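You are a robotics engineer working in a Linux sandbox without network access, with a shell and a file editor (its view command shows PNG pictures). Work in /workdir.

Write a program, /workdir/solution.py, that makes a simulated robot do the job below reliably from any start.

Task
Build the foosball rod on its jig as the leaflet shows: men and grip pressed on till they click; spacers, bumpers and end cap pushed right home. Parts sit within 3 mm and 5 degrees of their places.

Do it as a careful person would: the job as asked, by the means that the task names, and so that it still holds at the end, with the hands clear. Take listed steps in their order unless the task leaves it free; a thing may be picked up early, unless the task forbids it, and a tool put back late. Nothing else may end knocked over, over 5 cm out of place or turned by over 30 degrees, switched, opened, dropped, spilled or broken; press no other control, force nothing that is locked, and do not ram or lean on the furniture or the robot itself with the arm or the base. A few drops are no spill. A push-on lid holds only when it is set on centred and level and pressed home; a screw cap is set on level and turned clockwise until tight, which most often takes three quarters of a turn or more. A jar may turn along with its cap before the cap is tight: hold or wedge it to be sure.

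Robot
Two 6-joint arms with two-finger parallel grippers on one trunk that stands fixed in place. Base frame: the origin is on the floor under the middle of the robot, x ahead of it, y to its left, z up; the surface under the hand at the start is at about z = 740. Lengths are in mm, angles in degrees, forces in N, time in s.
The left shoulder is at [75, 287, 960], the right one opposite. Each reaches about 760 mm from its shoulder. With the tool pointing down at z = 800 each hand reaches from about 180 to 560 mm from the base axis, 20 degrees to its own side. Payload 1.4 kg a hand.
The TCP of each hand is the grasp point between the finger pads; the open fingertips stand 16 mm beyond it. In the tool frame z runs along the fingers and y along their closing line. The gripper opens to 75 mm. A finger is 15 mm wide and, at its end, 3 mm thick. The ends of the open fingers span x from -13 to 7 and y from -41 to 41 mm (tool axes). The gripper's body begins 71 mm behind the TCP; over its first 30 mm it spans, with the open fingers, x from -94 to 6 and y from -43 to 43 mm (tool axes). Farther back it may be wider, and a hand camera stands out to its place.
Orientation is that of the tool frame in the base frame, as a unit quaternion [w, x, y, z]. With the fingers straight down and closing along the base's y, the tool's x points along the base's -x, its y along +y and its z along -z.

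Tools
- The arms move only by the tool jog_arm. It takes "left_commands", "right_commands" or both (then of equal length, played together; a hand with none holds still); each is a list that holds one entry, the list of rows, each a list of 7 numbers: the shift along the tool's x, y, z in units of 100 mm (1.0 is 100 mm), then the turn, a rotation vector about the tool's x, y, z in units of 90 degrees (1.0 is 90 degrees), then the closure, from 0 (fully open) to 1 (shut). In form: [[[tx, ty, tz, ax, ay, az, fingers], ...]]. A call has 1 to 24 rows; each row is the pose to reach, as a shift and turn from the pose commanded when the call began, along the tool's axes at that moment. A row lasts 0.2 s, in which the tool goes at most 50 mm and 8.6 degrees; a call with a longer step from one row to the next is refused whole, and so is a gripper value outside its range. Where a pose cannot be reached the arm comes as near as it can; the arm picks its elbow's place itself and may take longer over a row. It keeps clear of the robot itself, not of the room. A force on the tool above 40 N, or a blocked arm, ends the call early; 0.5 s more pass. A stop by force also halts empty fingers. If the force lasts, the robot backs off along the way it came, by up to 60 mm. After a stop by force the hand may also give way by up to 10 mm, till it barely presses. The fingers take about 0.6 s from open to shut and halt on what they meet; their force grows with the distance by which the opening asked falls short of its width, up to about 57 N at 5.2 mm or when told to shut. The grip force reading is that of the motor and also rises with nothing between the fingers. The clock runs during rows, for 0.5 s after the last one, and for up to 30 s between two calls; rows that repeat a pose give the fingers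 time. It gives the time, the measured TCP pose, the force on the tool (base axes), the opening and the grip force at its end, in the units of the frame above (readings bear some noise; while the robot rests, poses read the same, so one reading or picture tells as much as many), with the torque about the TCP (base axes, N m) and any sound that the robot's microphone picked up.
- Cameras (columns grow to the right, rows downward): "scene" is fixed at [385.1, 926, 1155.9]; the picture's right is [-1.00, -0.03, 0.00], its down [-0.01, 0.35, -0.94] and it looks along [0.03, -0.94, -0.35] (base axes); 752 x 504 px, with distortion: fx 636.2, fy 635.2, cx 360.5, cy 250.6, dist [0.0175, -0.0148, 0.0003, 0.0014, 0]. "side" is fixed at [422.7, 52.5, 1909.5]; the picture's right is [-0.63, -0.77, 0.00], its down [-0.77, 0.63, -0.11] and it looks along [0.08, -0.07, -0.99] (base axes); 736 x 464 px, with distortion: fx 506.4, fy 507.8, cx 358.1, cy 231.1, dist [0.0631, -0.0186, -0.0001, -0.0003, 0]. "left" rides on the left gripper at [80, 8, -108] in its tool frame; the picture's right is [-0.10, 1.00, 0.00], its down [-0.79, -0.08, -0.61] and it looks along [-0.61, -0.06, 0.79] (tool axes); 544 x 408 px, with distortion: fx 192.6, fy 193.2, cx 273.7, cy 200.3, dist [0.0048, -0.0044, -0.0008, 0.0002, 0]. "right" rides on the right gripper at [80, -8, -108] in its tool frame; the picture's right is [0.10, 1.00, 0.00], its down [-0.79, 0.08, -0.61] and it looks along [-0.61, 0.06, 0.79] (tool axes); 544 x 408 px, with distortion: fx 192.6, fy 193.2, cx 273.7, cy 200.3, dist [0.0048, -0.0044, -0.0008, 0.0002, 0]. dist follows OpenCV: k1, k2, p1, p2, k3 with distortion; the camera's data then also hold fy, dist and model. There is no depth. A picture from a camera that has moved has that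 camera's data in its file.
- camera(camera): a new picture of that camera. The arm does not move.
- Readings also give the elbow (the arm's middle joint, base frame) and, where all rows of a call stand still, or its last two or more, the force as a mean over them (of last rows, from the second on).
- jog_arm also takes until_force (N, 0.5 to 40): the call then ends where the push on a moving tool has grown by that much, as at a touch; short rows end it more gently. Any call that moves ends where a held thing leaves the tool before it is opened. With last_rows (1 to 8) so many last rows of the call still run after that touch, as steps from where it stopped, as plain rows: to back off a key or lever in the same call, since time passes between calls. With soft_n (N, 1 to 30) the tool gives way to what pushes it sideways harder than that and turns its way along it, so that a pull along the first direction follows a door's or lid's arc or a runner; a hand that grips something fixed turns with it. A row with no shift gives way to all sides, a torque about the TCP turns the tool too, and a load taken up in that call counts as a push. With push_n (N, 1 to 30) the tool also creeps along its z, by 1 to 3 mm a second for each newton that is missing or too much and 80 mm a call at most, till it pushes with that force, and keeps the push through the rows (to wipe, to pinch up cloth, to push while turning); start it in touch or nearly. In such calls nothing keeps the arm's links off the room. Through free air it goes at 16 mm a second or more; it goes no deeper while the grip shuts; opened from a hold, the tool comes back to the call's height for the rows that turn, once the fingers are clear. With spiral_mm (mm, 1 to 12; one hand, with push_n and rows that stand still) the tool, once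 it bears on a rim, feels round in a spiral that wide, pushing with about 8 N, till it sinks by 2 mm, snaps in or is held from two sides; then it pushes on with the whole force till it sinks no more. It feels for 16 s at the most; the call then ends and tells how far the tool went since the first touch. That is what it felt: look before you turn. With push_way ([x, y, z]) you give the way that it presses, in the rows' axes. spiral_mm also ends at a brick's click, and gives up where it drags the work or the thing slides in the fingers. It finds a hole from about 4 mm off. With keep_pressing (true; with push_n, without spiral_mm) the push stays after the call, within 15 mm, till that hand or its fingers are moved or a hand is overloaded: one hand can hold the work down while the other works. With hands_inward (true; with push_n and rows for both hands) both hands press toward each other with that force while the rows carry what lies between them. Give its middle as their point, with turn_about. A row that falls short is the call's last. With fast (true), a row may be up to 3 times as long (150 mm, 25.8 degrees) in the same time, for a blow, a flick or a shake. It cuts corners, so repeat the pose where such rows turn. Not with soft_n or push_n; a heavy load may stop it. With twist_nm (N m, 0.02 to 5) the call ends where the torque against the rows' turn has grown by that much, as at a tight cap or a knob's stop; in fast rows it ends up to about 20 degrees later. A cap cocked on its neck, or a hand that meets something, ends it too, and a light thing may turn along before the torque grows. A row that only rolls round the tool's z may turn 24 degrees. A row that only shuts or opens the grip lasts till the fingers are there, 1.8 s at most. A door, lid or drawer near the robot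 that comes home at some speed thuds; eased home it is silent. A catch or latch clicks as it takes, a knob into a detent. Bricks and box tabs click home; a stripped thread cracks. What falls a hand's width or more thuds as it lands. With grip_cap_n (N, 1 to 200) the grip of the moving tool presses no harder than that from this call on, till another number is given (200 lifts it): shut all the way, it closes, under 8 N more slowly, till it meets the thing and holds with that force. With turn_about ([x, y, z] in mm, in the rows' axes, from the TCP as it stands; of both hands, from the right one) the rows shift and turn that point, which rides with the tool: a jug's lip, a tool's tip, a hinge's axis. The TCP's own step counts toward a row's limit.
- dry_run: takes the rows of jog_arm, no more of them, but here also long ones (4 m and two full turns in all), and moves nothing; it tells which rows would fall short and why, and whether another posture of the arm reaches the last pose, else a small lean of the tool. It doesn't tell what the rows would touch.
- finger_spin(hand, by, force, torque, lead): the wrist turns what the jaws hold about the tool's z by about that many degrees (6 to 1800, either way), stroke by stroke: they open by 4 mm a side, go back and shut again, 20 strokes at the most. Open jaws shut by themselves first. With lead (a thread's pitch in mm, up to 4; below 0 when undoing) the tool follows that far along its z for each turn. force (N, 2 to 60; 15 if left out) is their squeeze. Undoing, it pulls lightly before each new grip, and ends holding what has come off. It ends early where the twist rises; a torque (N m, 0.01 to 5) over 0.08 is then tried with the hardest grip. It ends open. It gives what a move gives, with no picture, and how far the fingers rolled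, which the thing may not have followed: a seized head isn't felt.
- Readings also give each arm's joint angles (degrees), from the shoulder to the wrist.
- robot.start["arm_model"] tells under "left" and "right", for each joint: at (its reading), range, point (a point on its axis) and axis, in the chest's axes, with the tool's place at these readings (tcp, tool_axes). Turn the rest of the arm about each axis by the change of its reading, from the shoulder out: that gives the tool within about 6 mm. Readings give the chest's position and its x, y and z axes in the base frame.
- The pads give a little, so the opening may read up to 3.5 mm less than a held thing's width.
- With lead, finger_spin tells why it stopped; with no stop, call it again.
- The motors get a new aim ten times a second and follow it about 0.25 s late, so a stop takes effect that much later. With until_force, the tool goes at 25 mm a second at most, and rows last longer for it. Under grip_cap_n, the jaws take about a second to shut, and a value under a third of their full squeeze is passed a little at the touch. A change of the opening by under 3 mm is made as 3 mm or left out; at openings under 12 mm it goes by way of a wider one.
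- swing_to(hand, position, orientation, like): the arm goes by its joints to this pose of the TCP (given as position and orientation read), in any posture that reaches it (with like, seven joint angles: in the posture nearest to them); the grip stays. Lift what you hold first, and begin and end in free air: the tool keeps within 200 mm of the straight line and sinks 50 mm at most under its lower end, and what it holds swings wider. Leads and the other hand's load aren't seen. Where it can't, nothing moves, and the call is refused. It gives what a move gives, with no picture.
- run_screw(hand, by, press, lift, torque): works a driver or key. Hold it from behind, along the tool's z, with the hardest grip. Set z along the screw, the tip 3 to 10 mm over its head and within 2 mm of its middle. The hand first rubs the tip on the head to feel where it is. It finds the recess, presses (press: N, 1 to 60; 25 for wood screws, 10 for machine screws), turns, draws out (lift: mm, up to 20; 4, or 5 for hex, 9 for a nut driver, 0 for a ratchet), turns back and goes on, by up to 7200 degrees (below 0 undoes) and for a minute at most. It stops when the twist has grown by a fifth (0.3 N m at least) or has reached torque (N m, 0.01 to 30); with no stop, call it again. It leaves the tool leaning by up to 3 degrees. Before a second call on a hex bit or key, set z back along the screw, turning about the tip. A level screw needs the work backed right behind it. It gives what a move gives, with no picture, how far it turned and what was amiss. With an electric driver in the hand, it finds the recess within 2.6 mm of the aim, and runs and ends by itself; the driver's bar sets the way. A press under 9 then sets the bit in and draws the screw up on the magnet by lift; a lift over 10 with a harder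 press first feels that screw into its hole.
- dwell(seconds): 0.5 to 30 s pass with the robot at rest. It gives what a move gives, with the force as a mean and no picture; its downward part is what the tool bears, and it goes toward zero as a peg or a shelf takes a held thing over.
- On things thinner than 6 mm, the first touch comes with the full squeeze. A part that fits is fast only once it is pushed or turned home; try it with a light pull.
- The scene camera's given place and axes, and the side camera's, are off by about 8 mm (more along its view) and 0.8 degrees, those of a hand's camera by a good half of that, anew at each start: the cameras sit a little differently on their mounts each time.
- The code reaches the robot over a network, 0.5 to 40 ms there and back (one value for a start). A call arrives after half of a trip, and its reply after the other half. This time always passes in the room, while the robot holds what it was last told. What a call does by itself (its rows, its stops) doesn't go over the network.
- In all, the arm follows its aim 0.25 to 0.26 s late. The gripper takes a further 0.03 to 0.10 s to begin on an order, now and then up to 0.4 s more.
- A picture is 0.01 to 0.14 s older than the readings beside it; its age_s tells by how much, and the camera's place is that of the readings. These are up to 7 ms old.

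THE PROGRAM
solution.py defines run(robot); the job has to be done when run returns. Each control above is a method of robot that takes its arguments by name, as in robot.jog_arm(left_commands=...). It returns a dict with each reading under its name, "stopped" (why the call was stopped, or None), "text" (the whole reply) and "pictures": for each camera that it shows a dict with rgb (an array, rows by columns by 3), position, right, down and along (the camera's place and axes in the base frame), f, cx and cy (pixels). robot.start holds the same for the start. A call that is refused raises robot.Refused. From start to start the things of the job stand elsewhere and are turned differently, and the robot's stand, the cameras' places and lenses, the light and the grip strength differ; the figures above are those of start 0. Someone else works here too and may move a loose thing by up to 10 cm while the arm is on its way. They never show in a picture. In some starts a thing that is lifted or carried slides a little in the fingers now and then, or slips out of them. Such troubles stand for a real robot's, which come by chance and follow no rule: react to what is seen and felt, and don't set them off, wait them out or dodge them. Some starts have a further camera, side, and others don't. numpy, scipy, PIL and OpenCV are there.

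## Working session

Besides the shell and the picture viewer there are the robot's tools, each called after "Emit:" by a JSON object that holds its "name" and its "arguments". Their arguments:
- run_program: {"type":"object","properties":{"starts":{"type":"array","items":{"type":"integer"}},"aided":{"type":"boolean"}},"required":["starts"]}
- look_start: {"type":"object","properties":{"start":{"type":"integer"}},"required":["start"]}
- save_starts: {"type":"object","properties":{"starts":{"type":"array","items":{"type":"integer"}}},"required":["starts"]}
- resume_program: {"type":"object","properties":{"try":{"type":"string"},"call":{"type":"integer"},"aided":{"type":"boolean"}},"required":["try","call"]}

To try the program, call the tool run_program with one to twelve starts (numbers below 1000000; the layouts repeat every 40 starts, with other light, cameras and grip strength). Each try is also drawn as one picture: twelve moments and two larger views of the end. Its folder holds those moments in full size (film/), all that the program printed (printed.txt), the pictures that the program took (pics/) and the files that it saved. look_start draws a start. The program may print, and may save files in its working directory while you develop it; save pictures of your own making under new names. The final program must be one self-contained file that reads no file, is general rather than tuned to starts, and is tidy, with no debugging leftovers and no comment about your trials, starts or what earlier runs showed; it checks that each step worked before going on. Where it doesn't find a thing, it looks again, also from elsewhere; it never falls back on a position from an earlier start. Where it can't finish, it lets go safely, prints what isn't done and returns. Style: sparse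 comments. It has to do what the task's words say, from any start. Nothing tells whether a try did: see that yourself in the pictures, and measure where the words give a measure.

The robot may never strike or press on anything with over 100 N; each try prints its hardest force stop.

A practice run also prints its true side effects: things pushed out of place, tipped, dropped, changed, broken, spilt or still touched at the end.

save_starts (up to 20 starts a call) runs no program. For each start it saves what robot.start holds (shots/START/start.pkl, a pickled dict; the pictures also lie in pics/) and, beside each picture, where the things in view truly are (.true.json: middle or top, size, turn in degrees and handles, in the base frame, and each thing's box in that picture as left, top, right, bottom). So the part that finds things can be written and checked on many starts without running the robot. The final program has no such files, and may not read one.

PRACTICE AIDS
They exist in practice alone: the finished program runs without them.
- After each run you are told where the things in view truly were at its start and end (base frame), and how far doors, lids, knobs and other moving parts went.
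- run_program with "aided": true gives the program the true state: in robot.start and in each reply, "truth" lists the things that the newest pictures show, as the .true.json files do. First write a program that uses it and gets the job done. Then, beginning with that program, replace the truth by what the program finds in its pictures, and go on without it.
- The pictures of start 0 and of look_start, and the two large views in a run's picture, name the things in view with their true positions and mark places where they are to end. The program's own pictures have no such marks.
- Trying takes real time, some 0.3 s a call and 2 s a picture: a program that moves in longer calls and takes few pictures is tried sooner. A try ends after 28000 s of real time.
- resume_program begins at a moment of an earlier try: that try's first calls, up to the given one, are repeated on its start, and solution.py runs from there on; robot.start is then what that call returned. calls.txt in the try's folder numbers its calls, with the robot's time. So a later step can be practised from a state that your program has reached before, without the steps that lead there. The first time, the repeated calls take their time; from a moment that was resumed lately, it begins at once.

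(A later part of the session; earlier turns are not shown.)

```bash
cd /workdir; cat dev/z_dev.py dev/env2.py dev/x8.py dev/ov.py dev/pic.py dev/pr.sh build.py; ls runs | tail -20; du -sh runs; df -h /workdir | tail -1
```

```text
# ---- dev only: recorder and checkpoints
import pickle as _pk, time as _time, os as _os, traceback as _tb
np.set_printoptions(precision=2, suppress=True, linewidth=200)
_print = print
_LOG = None
def print(*a, **k):
    global _LOG
    if _LOG is None: _LOG = open('log.txt', 'w')
    _print(*a, **k, file=_LOG, flush=True)
    if a and str(a[0]).startswith(('Trouble', 'Stopped', '== end', 'Traceback')): _print(*[str(x)[-300:] for x in a])
class Recorder:
    def __init__(self, robot):
        self._r, self.start, self.n, self.t = robot, robot.start, 0, 0
        self.Refused = robot.Refused
        self.f = open('log.pkl', 'wb'); _pk.dump(('start', {}, dict(robot.start)), self.f)
    def __getattr__(self, name):
        if name.startswith('_'): raise AttributeError(name)
        def call(**kw):
            self.n += 1
            r = getattr(self._r, name)(**kw)
            _pk.dump((name, kw, dict(r)), self.f); self.f.flush()
            self.t = r.get('time', self.t)
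            for line in r['text'].split('\n'):
                if 'heard' in line: print('    HEARD', self.n, line[:120])
            if name == 'camera': print(f'    [pic {self.n}]', end='')
            return r
        return call
REC = None
class _P(_pk.Pickler):
    def persistent_id(self, o):
        if isinstance(o, Recorder): return 'robot'
        if isinstance(o, Shape): return [k for k in SHAPES if SHAPES[k] is o][0]
        if isinstance(o, type) and o.__name__ in ('Job', 'Arm', 'Thing', 'View'): return 'C' + o.__name__
class _U(_pk.Unpickler):
    def persistent_load(self, k):
        return REC if k == 'robot' else globals()[k[1:]] if k[0] == 'C' else SHAPES[k]
def checkpoint(job, _=None):
    if REC is None: return
    print(f'== checkpoint {REC.n} t={REC.t} cpu={_time.process_time():.0f}')
    with open(f'cp{REC.n}.pkl', 'wb') as f: _P(f).dump(job)
def restore(path):
    job = _U(open(path, 'rb')).load()
    for a in job.arms:
        if not hasattr(a, 'asked'): a.asked, a.heading = a.solve(a.goal)[0], np.zeros(6)
    return job
_run = run
def run(robot):
    global REC
    REC = Recorder(robot)
    try:
        (globals().get('experiment') or _run)(REC)
    except Exception:
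        print(_tb.format_exc()[-1500:])
    print(f'== end {REC.n} t={REC.t} cpu={_time.process_time():.0f}')
def true_of(arm, word, near=None):
    if 'truth' not in REC.start and not AIDED: return ''
    r = REC.camera(camera=arm.name)
    things = r.get('truth') or []
    if isinstance(things, dict): things = things.get('things', [])
    J = JIG_AT if JIG_AT is not None else place(inv(arm.base))
    return [(np.array(t['centre']) - J, t['tilt']) for t in things if word in t['name'] and (near is None or norm(np.array(t['centre']) - J - near) < 90)]
AIDED, JIG_AT = False, None
import glob as _g
for _f in sorted(_g.glob('/workdir/src/[a-y]_*.py')):
    exec(compile(open(_f).read(),_f,'exec'))
import pickle,json,glob,time,sys,os
sys.path.insert(0,'/workdir')
from mont import mont
np.set_printoptions(precision=2,suppress=True,linewidth=170)
def overlay(view,bodies,others=(),s=2,crop=None,most=4000,spacing=1.5,gain=1):
    im=cv2.resize(np.ascontiguousarray(np.clip(view.rgb[...,::-1]*float(gain),0,255).astype(np.uint8)),None,fx=s,fy=s,interpolation=cv2.INTER_CUBIC)
    if bodies:
        e=Edges(view,bodies,others,spacing=spacing,most=most)
        for (u,v),sd in zip(e.uv,e.sides):
            x,y=int(round((u+.5)*s-.5)),int(round((v+.5)*s-.5))
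            im[y:y+1+(s>2.5),x:x+1+(s>2.5)]=(255,255,0) if sd.max()<=1 else (0,255,0)
    if crop: im=im[int(crop[1]*s):int(crop[3]*s),int(crop[0]*s):int(crop[2]*s)]
    return im
def truth(start):
    out={}
    for f in glob.glob(f'/workdir/shots/{start%40}/pics/*.true.json'):
        for t in json.load(open(f))['things']: out[(t['name'],tuple(t['centre']))]=t
    return list(out.values())
def jig_truth(start):
    rod=[t for t in truth(start) if 'spare' in t['name']][0]['centre']
    return np.array([rod[0]-84,rod[1],740])
def shot(n): return pickle.load(open(f'/workdir/shots/{n}/start.pkl','rb'))
def load_log(run):
    out=[]
    with open(glob.glob(f'/workdir/runs/{run}*/log.pkl')[0],'rb') as f:
        while True:
            try: out.append(pickle.load(f))
            except EOFError: return out
class Replay:
    """Feeds recorded replies; motion calls skip to the last motion before the next picture."""
    class Refused(Exception): pass
    def __init__(self,log,at=0): self.log,self.n,self.start=log,at,log[0][2]
    def camera(self,camera):
        self.n+=1
        while self.log[self.n][0]!='camera': self.n+=1
        return self.log[self.n][2]
    def jog_arm(self,**k):
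        if self.log[self.n+1][0]!='camera': self.n+=1
        m=self.n
        while self.log[m][0]=='camera': m-=1
        return self.log[m][2]
def checkpoint(*a): pass
def tube_errors(things,n):
    out=[]
    for t in things:
        if t.kind in ('spacer','bumper','cap'):
            u=min((u for u in truth(n) if t.kind in u['name']),key=lambda u:norm(u['centre']-jig_truth(n)-place(t.pose)))
            out.append(f"{t.kind[0]}{(place(t.pose)+jig_truth(n)-u['centre']).round()} {np.degrees(np.arccos(abs(t.pose[2,2]))):.0f}/{min(u['tilt'],180-u['tilt'])}")
    return ' '.join(out)
import pickle as _pk
class _U(_pk.Unpickler):
    def persistent_load(self, k): return None if k == 'robot' else globals()[k[1:]] if k[0] == 'C' else SHAPES[k]
    def find_class(self,m,n): return globals()[n] if n in ('Job','Arm','Thing','View','Relief') else super().find_class(m,n)
def restore(run,n): return _U(open(glob.glob(f'/workdir/runs/{run}*/cp{n}.pkl')[0],'rb')).load()
def load_run(name):
    out=[]
    with open(f'/workdir/runs/{name}/log.pkl','rb') as f:
        while True:
            try: out.append(pickle.load(f))
            except EOFError: return out
def restore_run(name,n): return _U(open(f'/workdir/runs/{name}/cp{n}.pkl','rb')).load()
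def view_at(log,job,k):
    """posed view of call k, using the arm model in job"""
    name,kw,r=log[k]; arm=[a for a in job.arms if a.name==kw['camera']][0]
    v=View(r['pictures'][arm.name]); q=joints(v.pose@inv(arm.told_mount),arm.s)[0]
    m=k
    while log[m][0]=='camera' : m-=1
    arm.pose_view(v,q,log[m][2][arm.name+'_gripper_width']); return v
def views018(n):
    name=f'018_start{n}'; log=load_run(name)
    job=restore_run(name,13); far=[view_at(log,job,k) for k in (3,5,7,9,11,13)]
    near=[view_at(log,restore_run(name,k),k) for k in (15,17,19,21,23,25)]
    return job,far,near
S018=(2,4,8,19,21,27,29,36)
AIDED, JIG_AT = True, np.array([545,20,740])
def experiment(robot):
    class Any(_U):
        def find_class(self,m,n):
            if n=='<lambda>': return None
            return super().find_class(m,n)
    job=restore('/workdir/runs/017_start24/cp609.pkl'); robot.n=609
    job.things=[t for t in job.things if t.fitted]
    job.things.append(Thing('striped',pose([-400,0,0])))
    job.missing_=job.missing
    job.take_stock()
    left,right=job.arms
    for kind,arm in (('bumper',left),('bumper',right),('cap',left),('grip',right)):
        job.__dict__.pop('missing_',None)
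        checkpoint(job)
        try: job.fit_tube(kind,arm)
        except Trouble as t: print('Trouble',t); job.back_off()
# usage: ov.py scale run:pic ...   overlays the last checkpoint's things on a picture (hand pose from that checkpoint's model, relocated)
exec(open('/workdir/dev/env2.py').read())
def posed(name,k,log=None):
    log=log or load_run(name)
    cps=sorted(int(os.path.basename(f)[2:-4]) for f in glob.glob(f'/workdir/runs/{name}/cp*.pkl'))
    off=cps[0] if log[1][0]!='jog_arm' or len(log)<cps[-1] else 0
    job=restore_run(name,max([c for c in cps if c<k] or cps[:1]))
    _,kw,r=log[k-off]; arm=[a for a in job.arms if a.name==kw['camera']][0]
    v=View(r['pictures'][arm.name]); q=joints(v.pose@inv(arm.told_mount),arm.s)[0]
    m=k-off
    while log[m][0]=='camera': m-=1
    w=log[m][2][arm.name+'_gripper_width']; arm.width=w
    for _ in range(2): arm.locate(v,q,w,job.bodies(job.loose()),[t.body for t in job.loose()])
    return job,arm,v,q
if __name__=='__main__' and sys.argv[0].endswith('ov.py'):
    s=float(sys.argv[1]); ims=[]
    for a in sys.argv[2:]:
        name,k=a.split(':'); job,arm,v,q=posed(name,int(k))
        im=overlay(v,[t.body for t in job.loose()],job.bodies(job.loose()),s=s,crop=(100,20,450,330),gain=min(2.5,150/np.percentile(v.light,70)))
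        cv2.putText(im,a,(3,14),0,0.5,(0,255,255),1); ims.append(im)
    mont(ims,int(1600//ims[0].shape[1]),'/workdir/v/a.png')
# usage: pic.py scale x0,y0,x1,y1 run:pic[,pic..] ...
exec(open('/workdir/dev/env2.py').read())
s=float(sys.argv[1]); x0,y0,x1,y1=map(int,sys.argv[2].split(',')); ims=[]
for a in sys.argv[3:]:
    name,ks=a.split(':'); log=load_run(name)
    first=open(f'/workdir/runs/{name}/log.txt').readline()
    off=int(first.split()[2]) if first.startswith('== checkpoint') else 0
    for k in map(int,ks.split(',')):
        while log[k-off][0]!='camera': k+=1
        _,kw,r=log[k-off]; im=r['pictures'][kw['camera']]['rgb'][y0:y1,x0:x1,::-1].astype(float)
        im=cv2.resize((255*(im/255)**0.7).astype(np.uint8),None,fx=s,fy=s,interpolation=cv2.INTER_CUBIC)
        cv2.putText(im,f'{name[9:]}:{k}',(3,14),0,0.5,(0,255,255),1); ims.append(im)
mont(ims,max(1,min(len(ims),int(1620//ims[0].shape[1]))),'/workdir/v/a.png')
#!/bin/bash
# usage: pr.sh run [extra filter]
sed -e 's/\[pic [0-9]*\] *//g' -e 's/array(//g' -e 's/  */ /g' runs/$1*/log.txt | grep -v "look \|travel\|settle\|survey\|^ shell\|^ *$" | grep -v "${2:-XXXX}" | cut -c1-170
import sys,glob,re
src=''.join(open(f).read() for f in sorted(glob.glob('/workdir/src/[a-y]_*.py')))
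if sys.argv[1:]==['final']:
    src=''.join(l for l in src.splitlines(True) if not l.rstrip().endswith('#D'))
else:
    src+=open('/workdir/dev/z_dev.py').read()
    for f in sys.argv[1:]: src+='\n'+open(f).read()
compile(src,'solution.py','exec')
open('/workdir/solution.py','w').write(src); print(len(src.splitlines()),'lines')
018_start2
018_start21
018_start27
018_start29
018_start36
018_start4
018_start8
019_start24
020_start0
020_start1
020_start10
020_start11
020_start12
020_start14
020_start15
020_start16
020_start5
020_start6
020_start7
020_start9
3.3G	runs
/dev/vda        252G  5.2G   76G   7% /
```

```bash
cd /workdir; ls runs/020_start0 | head -40; ls runs/020_start0/film; dev/pr.sh 020_start11 | sed -n 1,140p
```

```text
calls.txt
cp115.pkl
cp131.pkl
cp153.pkl
cp169.pkl
cp202.pkl
cp227.pkl
cp25.pkl
cp250.pkl
cp280.pkl
cp306.pkl
cp359.pkl
cp396.pkl
cp416.pkl
cp45.pkl
cp456.pkl
cp493.pkl
cp541.pkl
cp572.pkl
cp612.pkl
cp67.pkl
cp90.pkl
film
film.png
log.pkl
log.txt
pics
printed.txt
solution.py
00_0s.png
01_38s.png
02_82s.png
03_112s.png
04_163s.png
05_207s.png
06_288s.png
07_357s.png
08_493s.png
09_613s.png
10_804s.png
11_850s.png
jig [539. 32. 741.]
 mount [-1.5 -3.9 0.6 0. 0.1 -0.1]
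 mount [-1.3 -0.3 0.9 -0.3 0. -0.3]
 end [-0. -1. 0.] 0.00 0.1
 end [ 0. 1. -0.] 0.21 0.3
 tube [-124. -380. 44.] grip [-120. -395. 31.] [ 0.01 1. -0.04] area 2788 fit 0.59 263
 tube [-176. 380. 26.] spacer [-172. 381. 18.] [0.02 1. 0.03] area 260 fit 0.57 274
 tube [-184. -380. 26.] spacer [-179. -382. 20.] [-0.03 0.97 -0.24] area 217 fit 0.52 255
 tube [-188. -420. 44.] bumper [-184. -419. 30.] [ 0.04 -1. -0.03] area 375 fit 0.52 156
 end [-1. -0. -0.2] 0.00 0.1
 end [1. 0. 0.2] 0.00 0.1
 tube [-188. -420. 44.] cap [-184. -420. 30.] [0.99 0.02 0.13] area 310 fit 0.46 97
 tube [-188. 420. 44.] bumper [-185. 419. 29.] [-0.06 -0.93 0.37] area 381 fit 0.59 205
 end [-0.2 -0.1 1. ] -0.14 2.4
 end [ 0.2 0.1 -1. ] 0.00 0.1
 tube [-188. 420. 44.] cap [-185. 417. 35.] [ 0.17 0.07 -0.98] area 302 fit 0.42 91
 tube [-120. 392. 26.] bumper [-121. 395. 30.] [-0.92 -0.01 -0.4 ] area 575 fit 0.63 299
 end [ 0.4 0. -0.9] 0.00 0.1
 end [-0.4 -0. 0.9] -0.14 2.4
 tube [-120. 392. 26.] cap [-121. 395. 28.] [ 0.34 0. -0.94] area 553 fit 0.58 106
 end [ 0. -1. 0.] 0.00 0.1
 end [-0. 1. -0.] 0.21 0.3
 tube [-116. -408. 26.] grip [-119. -394. 28.] [ 0. 1. -0.] area 3607 fit 0.44 365
 tube [-180. -380. 26.] spacer [-180. -380. 20.] [ 0.09 -1. -0.02] area 357 fit 0.58 293
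 tube [-176. 380. 26.] spacer [-172. 380. 18.] [-0.04 -1. 0.07] area 279 fit 0.60 286
 tube [-184. 420. 26.] bumper [-185. 420. 30.] [-0.01 1. -0.01] area 594 fit 0.57 300
 end [-0.1 -0. 1. ] -0.15 10.0
 end [ 0.1 0. -1. ] 0.00 0.1
 tube [-184. 420. 26.] cap [-184. 420. 24.] [ 0.07 -0.01 -1. ] area 515 fit 0.35 126
 tube [-184. -420. 26.] bumper [-185. -420. 31.] [-0.01 1. -0.01] area 607 fit 0.41 305
 end [-1. -0. 0.] 0.00 0.1
 end [ 1. 0. -0.] 0.00 0.1
 tube [-184. -420. 26.] cap [-184. -419. 33.] [ 1. 0.01 -0.04] area 506 fit 0.39 150
 tube [-120. 396. 26.] bumper [-122. 394. 30.] [-0.98 0.01 -0.19] area 612 fit 0.57 295
 end [-0. 1. 0.1] 0.06 0.4
 end [ 0. -1. -0.1] 0.20 0.3
 tube [-120. 396. 26.] cap [-121. 395. 27.] [ 0.01 -1. -0.03] area 583 fit 0.68 130
missing []
== checkpoint 25 t=49.4 cpu=13
plain at [-140. 125.] -1 left grasp 3 -> 4
 refind 0.64 236 [-0.5 -0. -0.1 -0.1 0.4 -0.2]
 refind 0.65 260 [ 0. 0.1 0.1 -0. 0.1 -0. ]
 gripped 29.2 51.2 [ 1. -0.8 0.2 -0.1 -0.2 -0.1]
 in hand 0.68 258 [ 0.4 -1. -0.4 0.1 0.2 -0.1]
 in hand 0.62 262 [ 0.4 -1.1 -0.5 0.3 0.2 -0. ]
 in hand 0.63 258 [ 0.2 -0.9 -0.3 0.2 -0. -0.2]
 over [ 0.2 -0.6 0.7 -0.1 -0.1 0.1]
 in hand 0.62 258 [ 0.1 -0.9 -0.4 0.2 -0.1 -0.2]
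 down [-0.7 0.2 0.4 -0.2 0.3 -0.2] [-0.4 0.4 3.1]
 refind 0.63 245 [ 0.7 -0.2 -0.7 -1.1 -0.8 0.1]
 left at [-0.1 0.1 -0.5 -1.3 -0.5 -0.1]
== checkpoint 44 t=76.6 cpu=16
plain at [-156. 31.] -1 right grasp 3 -> 0
 refind 0.56 263 [-0.9 -0. -0.1 0. 0.7 -0. ]
 refind 0.57 272 [ 0.2 0.1 0.1 0.1 -0.2 -0. ]
 gripped 29.2 51.3 [ 0. 0.6 -0.3 -0.1 0.3 0. ]
 in hand 0.57 268 [ 0.2 0.3 -1.3 -0.5 0.3 0.3]
 in hand 0.53 265 [-0. 0.3 -0.9 -0.3 -0.1 0.3]
 in hand 0.54 268 [-0.2 0.1 -0.6 -0. -0.1 0.4]
 over [ 0.6 0.3 -0.7 0. -0. -0. ]
 in hand 0.54 267 [-0.1 0.2 -0.9 -0. 0.4 0.2]
 down [-1. -0.3 -0.2 0. 1.1 0.5] [-0.4 -0.6 3.1]
 refind 0.58 245 [ 1.4 0.6 -0.5 0.3 -0.8 -0.1]
 left at [ 0.3 0.3 -0.9 0.4 0.2 0.4]
== checkpoint 66 t=105.9 cpu=18
restage plain at [-170. 210. 14.] left grasp 25 cost 0.8
 refind 0.63 171 [-0.2 -0.2 0.1 -0.3 0.6 0.3]
 refind 0.65 217 [-0.1 0.2 0. 0. -0. -0.1]
 gripped 29.4 50.3 [-0.6 0.5 -0.1 -0.1 -0.1 -0.4]
 in hand 0.62 255 [-0.4 0.3 0.1 -0.5 -0.1 0.2]
 stage at [-150. 60. 14.] [ 0. 0. 45.] 0.6347629966899367
 in hand 0.71 253 [-0.8 0.3 0.6 -0.3 -0.1 0.1]
 refind 0.68 173 [ 0.9 -1.2 0.4 0.1 0.3 -0.3]
== checkpoint 84 t=132.5 cpu=20
plain at [-149. 58.] 45 left grasp 3 -> 3
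 refind 0.64 241 [-0.4 0.4 1.2 -0.4 0. -0. ]
 refind 0.64 267 [-0.4 -0.3 0.4 -0.3 0.2 0.1]
 gripped 29.2 50.9 [-0. -1.2 -0.3 0.3 -0.2 -0.4]
 in hand 0.65 259 [ 0.7 -1. -0.6 -0.1 -0.5 0.1]
 in hand 0.64 257 [ 0.9 -1.1 -0.6 0.1 -0.4 0.2]
 in hand 0.62 260 [ 0.5 -1.1 -0.1 0.1 -0.7 0.2]
 over [ 0.7 0.7 -1.6 0. -0.3 0.1]
 in hand 0.62 258 [ 0.5 -1.1 -0.2 0.1 -0.7 0.2]
 over [0. 0.9 0.1 0.2 0.1 0.1]
 in hand 0.61 260 [ 0.5 -1.1 -0.2 0. -0.7 0.2]
 over [ 0.1 0.8 -0.2 0.3 0.2 0.1]
 in hand 0.62 256 [ 0.4 -1. -0.1 -0.4 -0.7 0.3]
 down [-0.7 -0. 0.1 0.6 0.6 0.3] [-0.2 0.5 2.7]
 refind 0.61 242 [ 0.7 -0.2 -0.6 -1.2 -0.5 -0.1]
 left at [ 0. -0.1 -0.6 -0.7 0. 0.2]
== checkpoint 114 t=166.9 cpu=23
restage plain at [-67. 317. 13.] left grasp 25 cost 0.9
 refind 0.64 167 [ 0. 0.3 0. -0.1 -0. -0.5]
 refind 0.67 220 [-0.1 -0.1 0.1 0. -0.2 0. ]
 gripped 29.4 51.4 [-0.7 0.2 0.6 -0.1 0.4 -0.3]
 in hand 0.62 253 [-0.1 0.2 0.4 -0.4 -0.1 0.2]
 stage at [-150. 60. 14.] [ 0. 0. 45.] 0.6904861785885212
 in hand 0.70 254 [-0.4 0.2 0.6 -0.4 -0.1 -0.1]
 refind 0.70 171 [ 0.8 0.2 1.1 0.2 0.1 -0. ]
== checkpoint 132 t=192.1 cpu=25
plain at [-150. 59.] 45 right grasp 4 -> 1
 refind 0.62 238 [-0.7 -0.4 0.8 -0.1 0.8 0.2]
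 refind 0.59 259 [-0.7 -0.6 0.5 -0.1 0.3 -0. ]
 gripped 29.4 50.9 [ 0.6 1.5 -0.5 0.3 -0.4 0.3]
 in hand 0.60 249 [-0.8 0.6 -0.1 0.5 -0.7 -0.2]
 in hand 0.59 251 [-0.5 0.4 -0.3 -0.1 -0.6 0.1]
 in hand 0.60 250 [-0.5 0.3 -0.2 0. -0.6 -0. ]
 over [ 1. -0.4 1.6 0.2 -0.3 0. ]
 in hand 0.58 251 [-0.5 0.4 -0.3 0.1 -0.6 -0.1]
 over [ 0.3 0.2 -0.8 -0.2 -0.1 0.1]
 in hand 0.58 249 [-0.8 0.5 0.1 0.2 -0.5 -0.1]
 down [ 0.2 0.7 2.2 -0.7 -0.1 0.3] [-1.6 -1.4 4.4]
 in hand 0.59 249 [-0.7 0.2 0.2 0. -0.8 0.3]
 over [-0.1 0.7 -0.3 -0.2 -0.4 -0.1]
 in hand 0.57 250 [-0.4 0.2 -0.2 -0.1 -0.5 0.2]
 down [ 2. 1.7 3.7 -0.1 0. 0.4] [0. 0.8 2.5]
 in hand 0.58 248 [-0.8 0.4 0.2 0.3 -0.8 -0.1]
 over [ 0.6 0.7 -1.2 -0.7 -0.2 -0.1]
 in hand 0.57 250 [-0.7 0.3 -0.2 -0. -0.8 0.1]
 over [-0. 0.4 -0.5 -0.3 -0.2 -0. ]
 in hand 0.58 250 [-0.5 0.4 -0.2 0. -0.7 -0. ]
 down [ 3.7 1.3 3.4 -0.7 -0.8 0.1] [-0.4 -0.8 2.9]
 refind 0.53 249 [ 0.2 0.4 0.6 2.5 -0.7 0. ]
 left at [ 3.9 1.5 3.8 1.8 -1.4 0. ]
== checkpoint 172 t=241.3 cpu=29
plain at [ 4. -119.] 0 right grasp 4 -> 1
 refind 0.52 237 [-0. -0.1 -0. 0.1 0.1 -0. ]
 refind 0.53 264 [-0.2 -0. 0.3 0.5 -0.6 -0. ]
 gripped 29.4 51.0 [-0.2 0.3 -1.8 -0.5 0.5 -0.1]
 in hand 0.58 247 [ 0.5 0.2 0. -0.2 -0.1 0.3]
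 in hand 0.57 250 [ 0.5 0. -0.2 -0.2 -0.1 0.3]
 in hand 0.57 250 [ 0.3 0. 0.2 0. -0.5 0.3]
 over [ 1.2 -0.3 -0.5 -0.1 -0.4 -0.1]
 in hand 0.55 249 [ 0.2 -0. 0.4 0.2 -0.3 0.3]
 over [ 0.2 0.4 -2.1 -0.5 0.4 -0.2]
 in hand 0.58 250 [ 0.6 -0. -0.1 -0.1 0.1 0.2]
 down [ 0. 0.6 2. -0.4 0.4 0.2] [0.2 0.2 2.7]
 in hand 0.58 249 [-0. -0.1 0.5 0.4 -0.7 0.3]
 over [ 0.1 1. 0.1 -0.9 -0.8 -0.3]
 in hand 0.58 249 [ 0.3 -0.1 0.2 0. -0.5 0.4]
```

```bash
cd /workdir; grep -n "rod \|checkpoint\|Trouble\|gripped \[" runs/020_start11/log.txt | sed -n 10,90p | cut -c1-160; grep "rod " runs/020_start0/log.txt runs/020_start5/log.txt runs/020_start12/log.txt runs/020_start1/log.txt runs/020_start16/log.txt runs/020_start7/log.txt | cut -c1-170
```

```text
343:== checkpoint 264 t=345.7 cpu=38
361:== checkpoint 283 t=371.9 cpu=40
362:rod grasp left [np.float64(180.0), np.float64(20.0), np.float64(0.0), np.float64(1.0), np.float64(0.803783473005637)]
363:rod grasp right [np.float64(180.0), np.float64(20.0), np.float64(0.0), np.float64(1.0), np.float64(0.8575462840165551)]
368:    rod 0.48 447 [ 1.2  0.4  0.2 -0.   0.  -0.2] at [ 85.2   0.4 -17.2  -0.    0.   -0.2]
371:    rod 0.41 438 [ 0.4 -0.1 -0.5 -0.1 -0.  -0. ] at [ 85.6   0.3 -17.7  -0.1   0.   -0.2]
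373:    gripped [(15.4, array([-1.14,  0.38,  1.55])), (15.4, array([-0.  ,  0.24,  1.18]))]
376:    rod 0.42 367 [ 0.5  0.6 -1.1  0.1 -0.  -0.3] at [ 1.5  1.6 31.3  0.1 -0.2  0.2]
380:    rod 0.47 366 [ 0.8  0.6 -1.2 -0.  -0.   0. ] at [1.5 1.7 8.3 0.  0.  0.3]
384:    rod 0.46 365 [ 0.4  0.  -1.2 -0.1  0.  -0. ] at [ 1.2  0.8  8.2 -0.2  0.7  0.2]
388:    rod 0.47 369 [ 0.4  0.4 -1.  -0.1 -0.  -0. ] at [ 1.6  0.5  9.  -0.3  1.2  0.2]
392:    rod 0.46 368 [ 0.3  0.4 -0.8 -0.1  0.   0. ] at [ 0.1  0.5  8.2 -0.1  1.8  0.2]
395:    rod 0.46 376 [ 0.4  0.2 -0.8  0.   0.   0.1] at [ 1.6 -0.7 -1.  -0.4  1.7 -0. ]
399:    rod 0.45 380 [ 0.2  0.3 -0.6 -0.   0.   0. ] at [0.1 0.1 9.8 0.1 1.2 0.2]
403:    rod 0.45 378 [ 0.2  0.1 -0.5 -0.   0.  -0. ] at [0.5 0.  9.3 0.2 1.1 0.2]
406:    rod 0.45 375 [ 0.3  0.5 -0.5  0.   0.   0. ] at [ 2.3  0.3 -2.5 -0.3  0.9  0.1]
410:    rod 0.47 377 [ 0.  -0.2 -0.3 -0.   0.  -0.1] at [-0.7  0.7  8.4  0.   1.5  0. ]
414:    rod 0.46 376 [-0.  -0.1 -0.1 -0.1 -0.  -0. ] at [ 0.6  0.  10.3 -0.1  1.4  0.2]
417:    rod 0.47 373 [ 0.3  0.3 -0.4  0.1  0.1  0.1] at [ 1.8  0.6 -2.1 -0.1  1.5  0.4]
420:    rod 0.53 454 [ 1.7  0.   0.1  0.  -0.  -0.6] at [ 3.4  0.6 -2.  -0.   1.5 -0.2]
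421:== checkpoint 354 t=441.1 cpu=48
422:rod grasp left [np.float64(180.0), np.float64(5.0), np.float64(0.0), np.float64(1.0), np.float64(0.5963661353080212)]
423:rod grasp right [np.float64(180.0), np.float64(5.0), np.float64(0.0), np.float64(1.0), np.float64(0.6564912972600906)]
428:    rod 0.48 420 [-2.1  0.  -0.  -0.1 -0.  -0. ] at [ 1.3  0.6 -2.  -0.1  1.5 -0.3]
431:    rod 0.47 403 [ 0.  -0.  -0.1 -0.2  0.  -0. ] at [ 1.4  0.6 -2.1 -0.3  1.5 -0.3]
433:    gripped [(14.9, array([-0.64, -0.16,  0.17])), (15.1, array([ 0.91, -0.09,  0.81]))]
436:    rod 0.42 357 [ 1.   0.7  0.5  0.  -0.1 -0. ] at [ 1.3  1.5 34.   0.1 -0.3  0.2]
440:    rod 0.44 351 [ 0.3 -0.6 -0.3 -0.  -0.   0. ] at [ 0.6 -1.   7.8 -0.2 -0.   0.2]
444:    rod 0.43 352 [ 0.1 -0.2 -0.4  0.  -0.  -0. ] at [ 0.6 -0.8  9.3 -0.1  0.1  0.1]
448:    rod 0.44 354 [ 0.   0.5 -0.3 -0.  -0.   0. ] at [ 0.8  0.2 11.   0.1  0.3  0.1]
452:    rod 0.43 353 [-0.1  0.1  0.  -0.1 -0.1 -0. ] at [ 0.   0.1  9.7 -0.1  0.2  0.1]
455:    rod 0.39 303 [ 0.1  0.1 -0.1  0.1  0.   0. ] at [ 0.6  0.9 -2.9 -0.3  0.8 -0. ]
459:    rod 0.45 355 [-0.1  0.   0.5 -0.  -0.   0. ] at [-0.8  1.2  9.5 -0.3  0.2  0.2]
463:    rod 0.47 351 [-0.1  0.   0.2  0.  -0.1  0. ] at [ 1.   1.2 12.3  0.  -0.2  0.1]
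467:    rod 0.47 352 [-0.  -0.9  0.3  0.   0.  -0. ] at [-0.2 -0.7 10.8  0.1 -0.3  0.1]
470:    rod 0.42 321 [ 0.2  0.1 -0.3 -0.  -0.  -0. ] at [ 0.7 -1.3 -2.4 -0.4 -0.2 -0. ]
474:    rod 0.45 353 [-0.1  0.3  0.1 -0.   0.  -0. ] at [-0.9 -0.3  9.7  0.1 -0.3  0.4]
478:    rod 0.46 353 [-0.   0.4  0.3  0.   0.   0. ] at [ 0.1  0.5 11.3  0.2 -0.5  0.4]
482:    rod 0.45 353 [ 0.   0.4 -0.1  0.   0.   0. ] at [ 1.1  0.1 10.4 -0.1 -0.9  0.2]
486:    rod 0.46 351 [-0.   0.9  0.   0.  -0.  -0. ] at [ 0.7  0.7 10.3 -0.2 -0.9  0.2]
489:    rod 0.43 320 [ 0.1  0.6 -0.2  0.  -0.  -0. ] at [ 1.   1.3 -2.7 -0.3 -0.7 -0. ]
492:    rod 0.48 398 [-0.2 -0.1 -0.1 -0.2 -0.  -0. ] at [ 0.7  1.2 -2.9 -0.5 -0.7 -0.1]
493:== checkpoint 439 t=506.1 cpu=57
494:rod grasp left [np.float64(180.0), np.float64(5.0), np.float64(0.0), np.float64(1.0), np.float64(0.5506586977369654)]
495:rod grasp right [np.float64(180.0), np.float64(5.0), np.float64(0.0), np.float64(1.0), np.float64(0.6265690488574446)]
500:    rod 0.49 392 [-0.1  0.  -0.1 -0.2 -0.  -0. ] at [ 0.6  1.2 -3.  -0.7 -0.8 -0.1]
503:    rod 0.48 375 [ 0.2 -0.4  0.  -0.1 -0.  -0. ] at [ 0.8  0.8 -3.  -0.8 -0.8 -0.1]
505:    gripped [(14.6, array([-0.27,  0.31,  0.5 ])), (15.1, array([0.92, 0.38, 1.27]))]
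508:    rod 0.41 352 [ 0.5  0.6  1.4 -0.1 -0.  -0.2] at [ 1.7  3.7 35.1  0.  -0.7  0. ]
512:    rod 0.45 353 [ 0.4  0.5 -0.1  0.1  0.   0.1] at [ 1.4  0.9  9.5 -0.  -0.4  0.1]
516:    rod 0.42 352 [ 0.   0.7 -0.   0.1  0.   0. ] at [-1.1  1.2  8.5  0.1  0.2  0.2]
520:    rod 0.45 350 [-0.  -0.2  0.   0.  -0.  -0. ] at [-0.7 -0.1  9.2 -0.   0.2  0.4]
524:    rod 0.44 352 [ 0.1 -0.1 -0.2  0.  -0.   0. ] at [ 1.5 -0.4  9.9 -0.  -0.1  0.3]
527:    rod 0.43 312 [ 0.1  0.5 -0.5  0.1 -0.  -0.1] at [ 1.1 -0.6 -2.6 -0.7  0.1 -0. ]
531:    rod 0.44 354 [-0.  -0.2  0.   0.  -0.1  0.1] at [-0.8  0.5 10.   0.1  0.1  0.4]
535:    rod 0.46 353 [ 0.   0.8 -0.1  0.1  0.   0. ] at [ 0.5  1.  10.9  0.4 -0.3  0.5]
539:    rod 0.46 351 [ 0.   0.2 -0.1  0.1 -0.  -0. ] at [ 1.6 -0.6 10.5 -0.2 -0.6  0.6]
543:    rod 0.45 354 [-0.   0.3 -0.  -0.  -0.  -0. ] at [-0.1 -0.6  9.9 -0.2 -0.6  0.4]
546:    rod 0.40 293 [ 0.1 -0.3 -0.2  0.1 -0.  -0. ] at [ 1.1 -0.8 -3.3 -0.4 -0.3 -0. ]
550:    rod 0.43 352 [-0.1  0.1  0.2 -0.  -0.   0. ] at [-0.2  0.5  8.5 -0.2 -0.2  0.3]
554:    rod 0.44 352 [ 0.   0.5 -0.1  0.  -0.1  0. ] at [ 0.9  1.1 10.1 -0.  -0.3  0.2]
558:    rod 0.44 351 [-0.1 -0.2  0.1  0.  -0.1 -0. ] at [ 0.3  0.6 10.6 -0.  -0.3  0.1]
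561:    rod 0.41 289 [ 0.2  0.1 -0.1  0.  -0.   0. ] at [ 0.7 -0.2 -3.4 -0.3  0.2 -0.1]
564:    rod 0.50 366 [-0.1 -0.2  0.1 -0.2  0.  -0. ] at [ 0.6 -0.4 -3.3 -0.5  0.2 -0.1]
565:== checkpoint 522 t=568.3 cpu=66
566:rod grasp left [np.float64(180.0), np.float64(5.0), np.float64(0.0), np.float64(1.0), np.float64(0.5603789238851042)]
567:rod grasp right [np.float64(180.0), np.float64(5.0), np.float64(0.0), np.float64(1.0), np.float64(0.6300038407973072)]
572:    rod 0.49 387 [-0.1 -0.1 -0.1 -0.2 -0.   0. ] at [ 0.5 -0.5 -3.4 -0.7  0.2 -0.1]
575:    rod 0.42 340 [ 0.3  0.2 -0.1 -0.1 -0.  -0. ] at [ 0.7 -0.3 -3.5 -0.8  0.2 -0.1]
577:    gripped [(14.6, array([-1.07,  0.04,  0.22])), (15.1, array([ 0.68,  0.18, -0.21]))]
580:    rod 0.41 356 [ 0.6 -0.3  1.2 -0.  -0.1 -0.2] at [ 1.4  1.7 35.4  0.  -0.6  0.1]
584:    rod 0.44 350 [ 0.3  0.2 -0.2  0.1  0.   0.1] at [ 1.3  1.5  9.9  0.2 -0.2  0.2]
588:    rod 0.43 351 [-0.  -0.3  0.2  0.1  0.   0. ] at [-0.2 -0.2  9.4  0.3  0.2  0.3]
592:    rod 0.44 352 [-0.  -0.1  0.2  0.1  0.   0. ] at [ 0.4 -0.6 10.3  0.1  0.3  0.5]
596:    rod 0.44 349 [-0.   0.6  0.1  0.   0.   0. ] at [-0.4 -0.   9.2  0.2  0.2  0.4]
599:    rod 0.41 318 [ 0.1  1.  -0.2  0.1 -0.  -0. ] at [ 0.6  0.4 -2.3 -0.5  0.8 -0.1]
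603:    rod 0.45 349 [-0.1  0.2 -0.   0.  -0.   0.1] at [-0.7  1.8 10.7  0.1 -0.3  0.4]
607:    rod 0.44 347 [ 0.1 -0.2 -0.   0.1 -0.  -0. ] at [ 0.1 -0.1  9.7 -0.  -0.7  0.3]
611:    rod 0.44 348 [-0.1  0.4  0.   0.  -0.  -0. ] at [ 0.2  0.5 10.1  0.  -0.7  0.3]
615:    rod 0.45 348 [ 0.1  0.1 -0.1 -0.  -0.   0. ] at [ 0.3  0.2  9.3 -0.2 -0.8  0.3]
618:    rod 0.45 318 [ 0.1  0.1 -0.2 -0.  -0.  -0. ] at [ 1.  -0.2 -2.8 -0.4 -0.7 -0.1]
runs/020_start0/log.txt:rod grasp left [np.float64(180.0), np.float64(30.0), np.float64(0.0), np.float64(1.0), np.float64(1.2010421141450192)]
runs/020_start0/log.txt:rod grasp right [np.float64(180.0), np.float64(35.0), np.float64(-15.0), np.float64(1.0), np.float64(1.2771211568036518)]
runs/020_start0/log.txt:    rod 0.42 425 [ 1.2  0.4  0.5 -0.2 -0.2 -0.2] at [ 85.2   0.4 -16.9  -0.2  -0.2  -0.2]
runs/020_start0/log.txt:    rod 0.30 412 [-1.4 -0.5 -1.1  0.  -0.2  0.1] at [ 83.8  -0.1 -18.1  -0.1  -0.4  -0.1]
runs/020_start0/log.txt:    rod 0.36 381 [ 1.3  0.3 -0.7  0.1 -0.3  0.1] at [ 1.2 -0.6 32.6  0.  -0.2 -0.2]
runs/020_start0/log.txt:    rod 0.33 373 [ 0.3 -0.1 -0.3 -0.1 -0.1  0.1] at [ 0.6 -0.3 11.2 -0.  -0.3 -0. ]
runs/020_start0/log.txt:    rod 0.40 312 [ 0.1 -0.  -0.1  0.  -0.3 -0. ] at [-0.4 -0.3 -0.2 -0.1 -0.6 -0. ]
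runs/020_start0/log.txt:    rod 0.39 378 [ 0.2  0.1  0.2  0.  -0.3 -0. ] at [-0.2 -0.3 -0.  -0.1 -0.9 -0. ]
runs/020_start5/log.txt:rod grasp left [np.float64(180.0), np.float64(30.0), np.float64(0.0), np.float64(1.0), np.float64(1.1246924510487202)]
runs/020_start5/log.txt:rod grasp right [np.float64(180.0), np.float64(30.0), np.float64(0.0), np.float64(1.0), np.float64(1.225983275948507)]
runs/020_start5/log.txt:    rod 0.41 445 [ 1.2  0.5  0.4 -0.2 -0.1 -0.2] at [ 85.2   0.5 -17.   -0.2  -0.1  -0.2]
runs/020_start5/log.txt:    rod 0.34 434 [-0.1 -0.4 -0.5 -0.1 -0.   0.1] at [ 85.1   0.1 -17.6  -0.2  -0.1  -0.1]
runs/020_start5/log.txt:    rod 0.39 355 [ 1.   0.2 -0.6 -0.1 -0.  -0.2] at [-0.3  2.8 30.7 -0.2  0.1  0.2]
runs/020_start5/log.txt:    rod 0.36 358 [-1.4 -0.5 -0.3  0.  -0.4  0. ] at [-0.9  1.  10.4 -0.1 -0.8  0.2]
runs/020_start5/log.txt:    rod 0.33 358 [-0.   0.   0.1  0.  -0.3  0. ] at [ 0.1  0.2 10.2  0.2 -1.4  0.2]
runs/020_start5/log.txt:    rod 0.35 358 [ 0.  -0.  -0.1  0.  -0.3  0. ] at [-0.1  0.1  9.7  0.2 -1.7  0.2]
runs/020_start5/log.txt:    rod 0.37 352 [ 0.1  0.  -0.2  0.  -0.3 -0. ] at [-0.6 -0.9  8.8 -0.1 -1.7  0.2]
runs/020_start5/log.txt:    rod 0.39 309 [ 0.1 -0.   0.1 -0.  -0.3  0. ] at [-0.2 -0.1 -0.3 -0.2 -1.5  0. ]
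runs/020_start5/log.txt:    rod 0.46 425 [ 1.6  0.4  0.  -0.  -0.1 -0.1] at [ 1.4  0.3 -0.2 -0.2 -1.6 -0.1]
runs/020_start12/log.txt:rod grasp left [np.float64(390.0), np.float64(20.0), np.float64(0.0), np.float64(1.0), np.float64(1.1072301251453558)]
runs/020_start12/log.txt:rod grasp right [np.float64(180.0), np.float64(20.0), np.float64(0.0), np.float64(1.0), np.float64(0.6528023214919526)]
runs/020_start12/log.txt:    rod 0.49 380 [ 0.9  0.1 -0.1 -0.2  0.   0. ] at [ 84.9   0.1 -17.5  -0.2   0.    0. ]
runs/020_start12/log.txt:    rod 0.43 382 [ 0.2  0.4 -0.3 -0.   0.  -0. ] at [ 85.1   0.5 -17.8  -0.2   0.1   0. ]
runs/020_start12/log.txt:    rod 0.41 312 [ 1.3  0.2 -0.8 -0.1 -0.  -0.2] at [ 1.6 -0.2 30.9  0.6 -0.3 -0.5]
runs/020_start12/log.txt:    rod 0.38 307 [ 0.1  0.1 -0.3  0.1 -0.1  0.1] at [-0.6  0.1  9.3  0.1 -0.1 -0.1]
runs/020_start12/log.txt:    rod 0.40 313 [ 0.2  0.2 -0.2  0.1 -0.1  0. ] at [ 0.6  0.4 -0.6 -0.1 -0.2 -0.1]
runs/020_start12/log.txt:    rod 0.49 404 [ 0.2  0.1  0.3 -0.1 -0.1 -0. ] at [ 0.7  0.5 -0.4 -0.2 -0.3 -0.1]
runs/020_start1/log.txt:rod grasp left [np.float64(180.0), np.float64(20.0), np.float64(0.0), np.float64(1.0), np.float64(0.795719773490121)]
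runs/020_start1/log.txt:rod grasp right [np.float64(430.0), np.float64(25.0), np.float64(0.0), np.float64(1.0), np.float64(1.1525863691165599)]
runs/020_start1/log.txt:    rod 0.45 391 [ 1.1  0.8  0.1 -0.1  0.  -0.2] at [ 85.1   0.8 -17.3  -0.1   0.   -0.2]
runs/020_start1/log.txt:    rod 0.36 386 [-0.2  0.3 -0.3 -0.  -0.   0. ] at [ 84.9   1.1 -17.6  -0.1  -0.   -0.2]
runs/020_start1/log.txt:    rod 0.38 347 [ 2.1  0.4 -0.6 -0.1 -0.   0.1] at [ 3.1  2.7 31.3 -0.6 -0.1  0.6]
runs/020_start1/log.txt:    rod 0.34 349 [-0.5 -0.1 -0.4  0.2 -0.   0.1] at [-1.6  0.   8.4  0.  -0.   0.3]
runs/020_start1/log.txt:    rod 0.34 351 [-0.1  0.1  0.1  0.  -0.   0. ] at [-1.4 -1.4  8.9 -0.1  0.2  0.3]
runs/020_start1/log.txt:    rod 0.36 348 [ 0.1 -0.3  0.   0.1 -0.   0. ] at [-1.7 -1.1  9.  -0.1  0.5  0.3]
runs/020_start1/log.txt:    rod 0.34 351 [-0.1 -0.3  0.4  0.1 -0.   0.1] at [-0.4 -0.9 10.8  0.1  0.5  0.1]
runs/020_start1/log.txt:    rod 0.34 331 [-0.2  0.4  0.1 -0.1 -0.  -0.1] at [-0.3  0.7  0.   0.3  0.3 -0. ]
runs/020_start1/log.txt:    rod 0.48 391 [ 1.4  1.  -0.8 -0.1 -0.  -0.1] at [ 1.   1.7 -0.8  0.2  0.2 -0.2]
runs/020_start16/log.txt:rod grasp left [np.float64(180.0), np.float64(30.0), np.float64(0.0), np.float64(1.0), np.float64(1.1503546858628153)]
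runs/020_start16/log.txt:rod grasp right [np.float64(180.0), np.float64(30.0), np.float64(0.0), np.float64(1.0), np.float64(1.1586123585389654)]
runs/020_start16/log.txt:    rod 0.40 425 [ 0.9  0.7  0.8 -0.  -0.1 -0.1] at [ 84.9   0.7 -16.6  -0.   -0.1  -0.1]
runs/020_start16/log.txt:    rod 0.32 426 [-1.  -0.3 -1.  -0.  -0.  -0. ] at [ 83.9   0.4 -17.6  -0.   -0.1  -0.1]
runs/020_start16/log.txt:    rod 0.42 337 [ 0.6 -0.4 -0.4 -0.  -0.2  0.1] at [-0.9 -0.7 30.4 -0.3  0.   0.3]
runs/020_start16/log.txt:    rod 0.41 334 [ 0.2 -0.1 -0.6  0.1 -0.2  0. ] at [-0.6 -0.8  9.  -0.1 -0.5  0.1]
runs/020_start16/log.txt:    rod 0.40 337 [ 0.1  0.  -0.   0.1 -0.3  0. ] at [ 0.2 -0.6  9.5  0.1 -0.7  0. ]
runs/020_start16/log.txt:    rod 0.46 289 [ 0.2 -0.1 -0.2 -0.  -0.2  0. ] at [-0.1 -0.4 -0.4 -0.  -0.5 -0. ]
runs/020_start16/log.txt:    rod 0.49 433 [ 1.4 -0.   0.4  0.1 -0.  -0.1] at [ 1.3 -0.4 -0.   0.  -0.5 -0.1]
```

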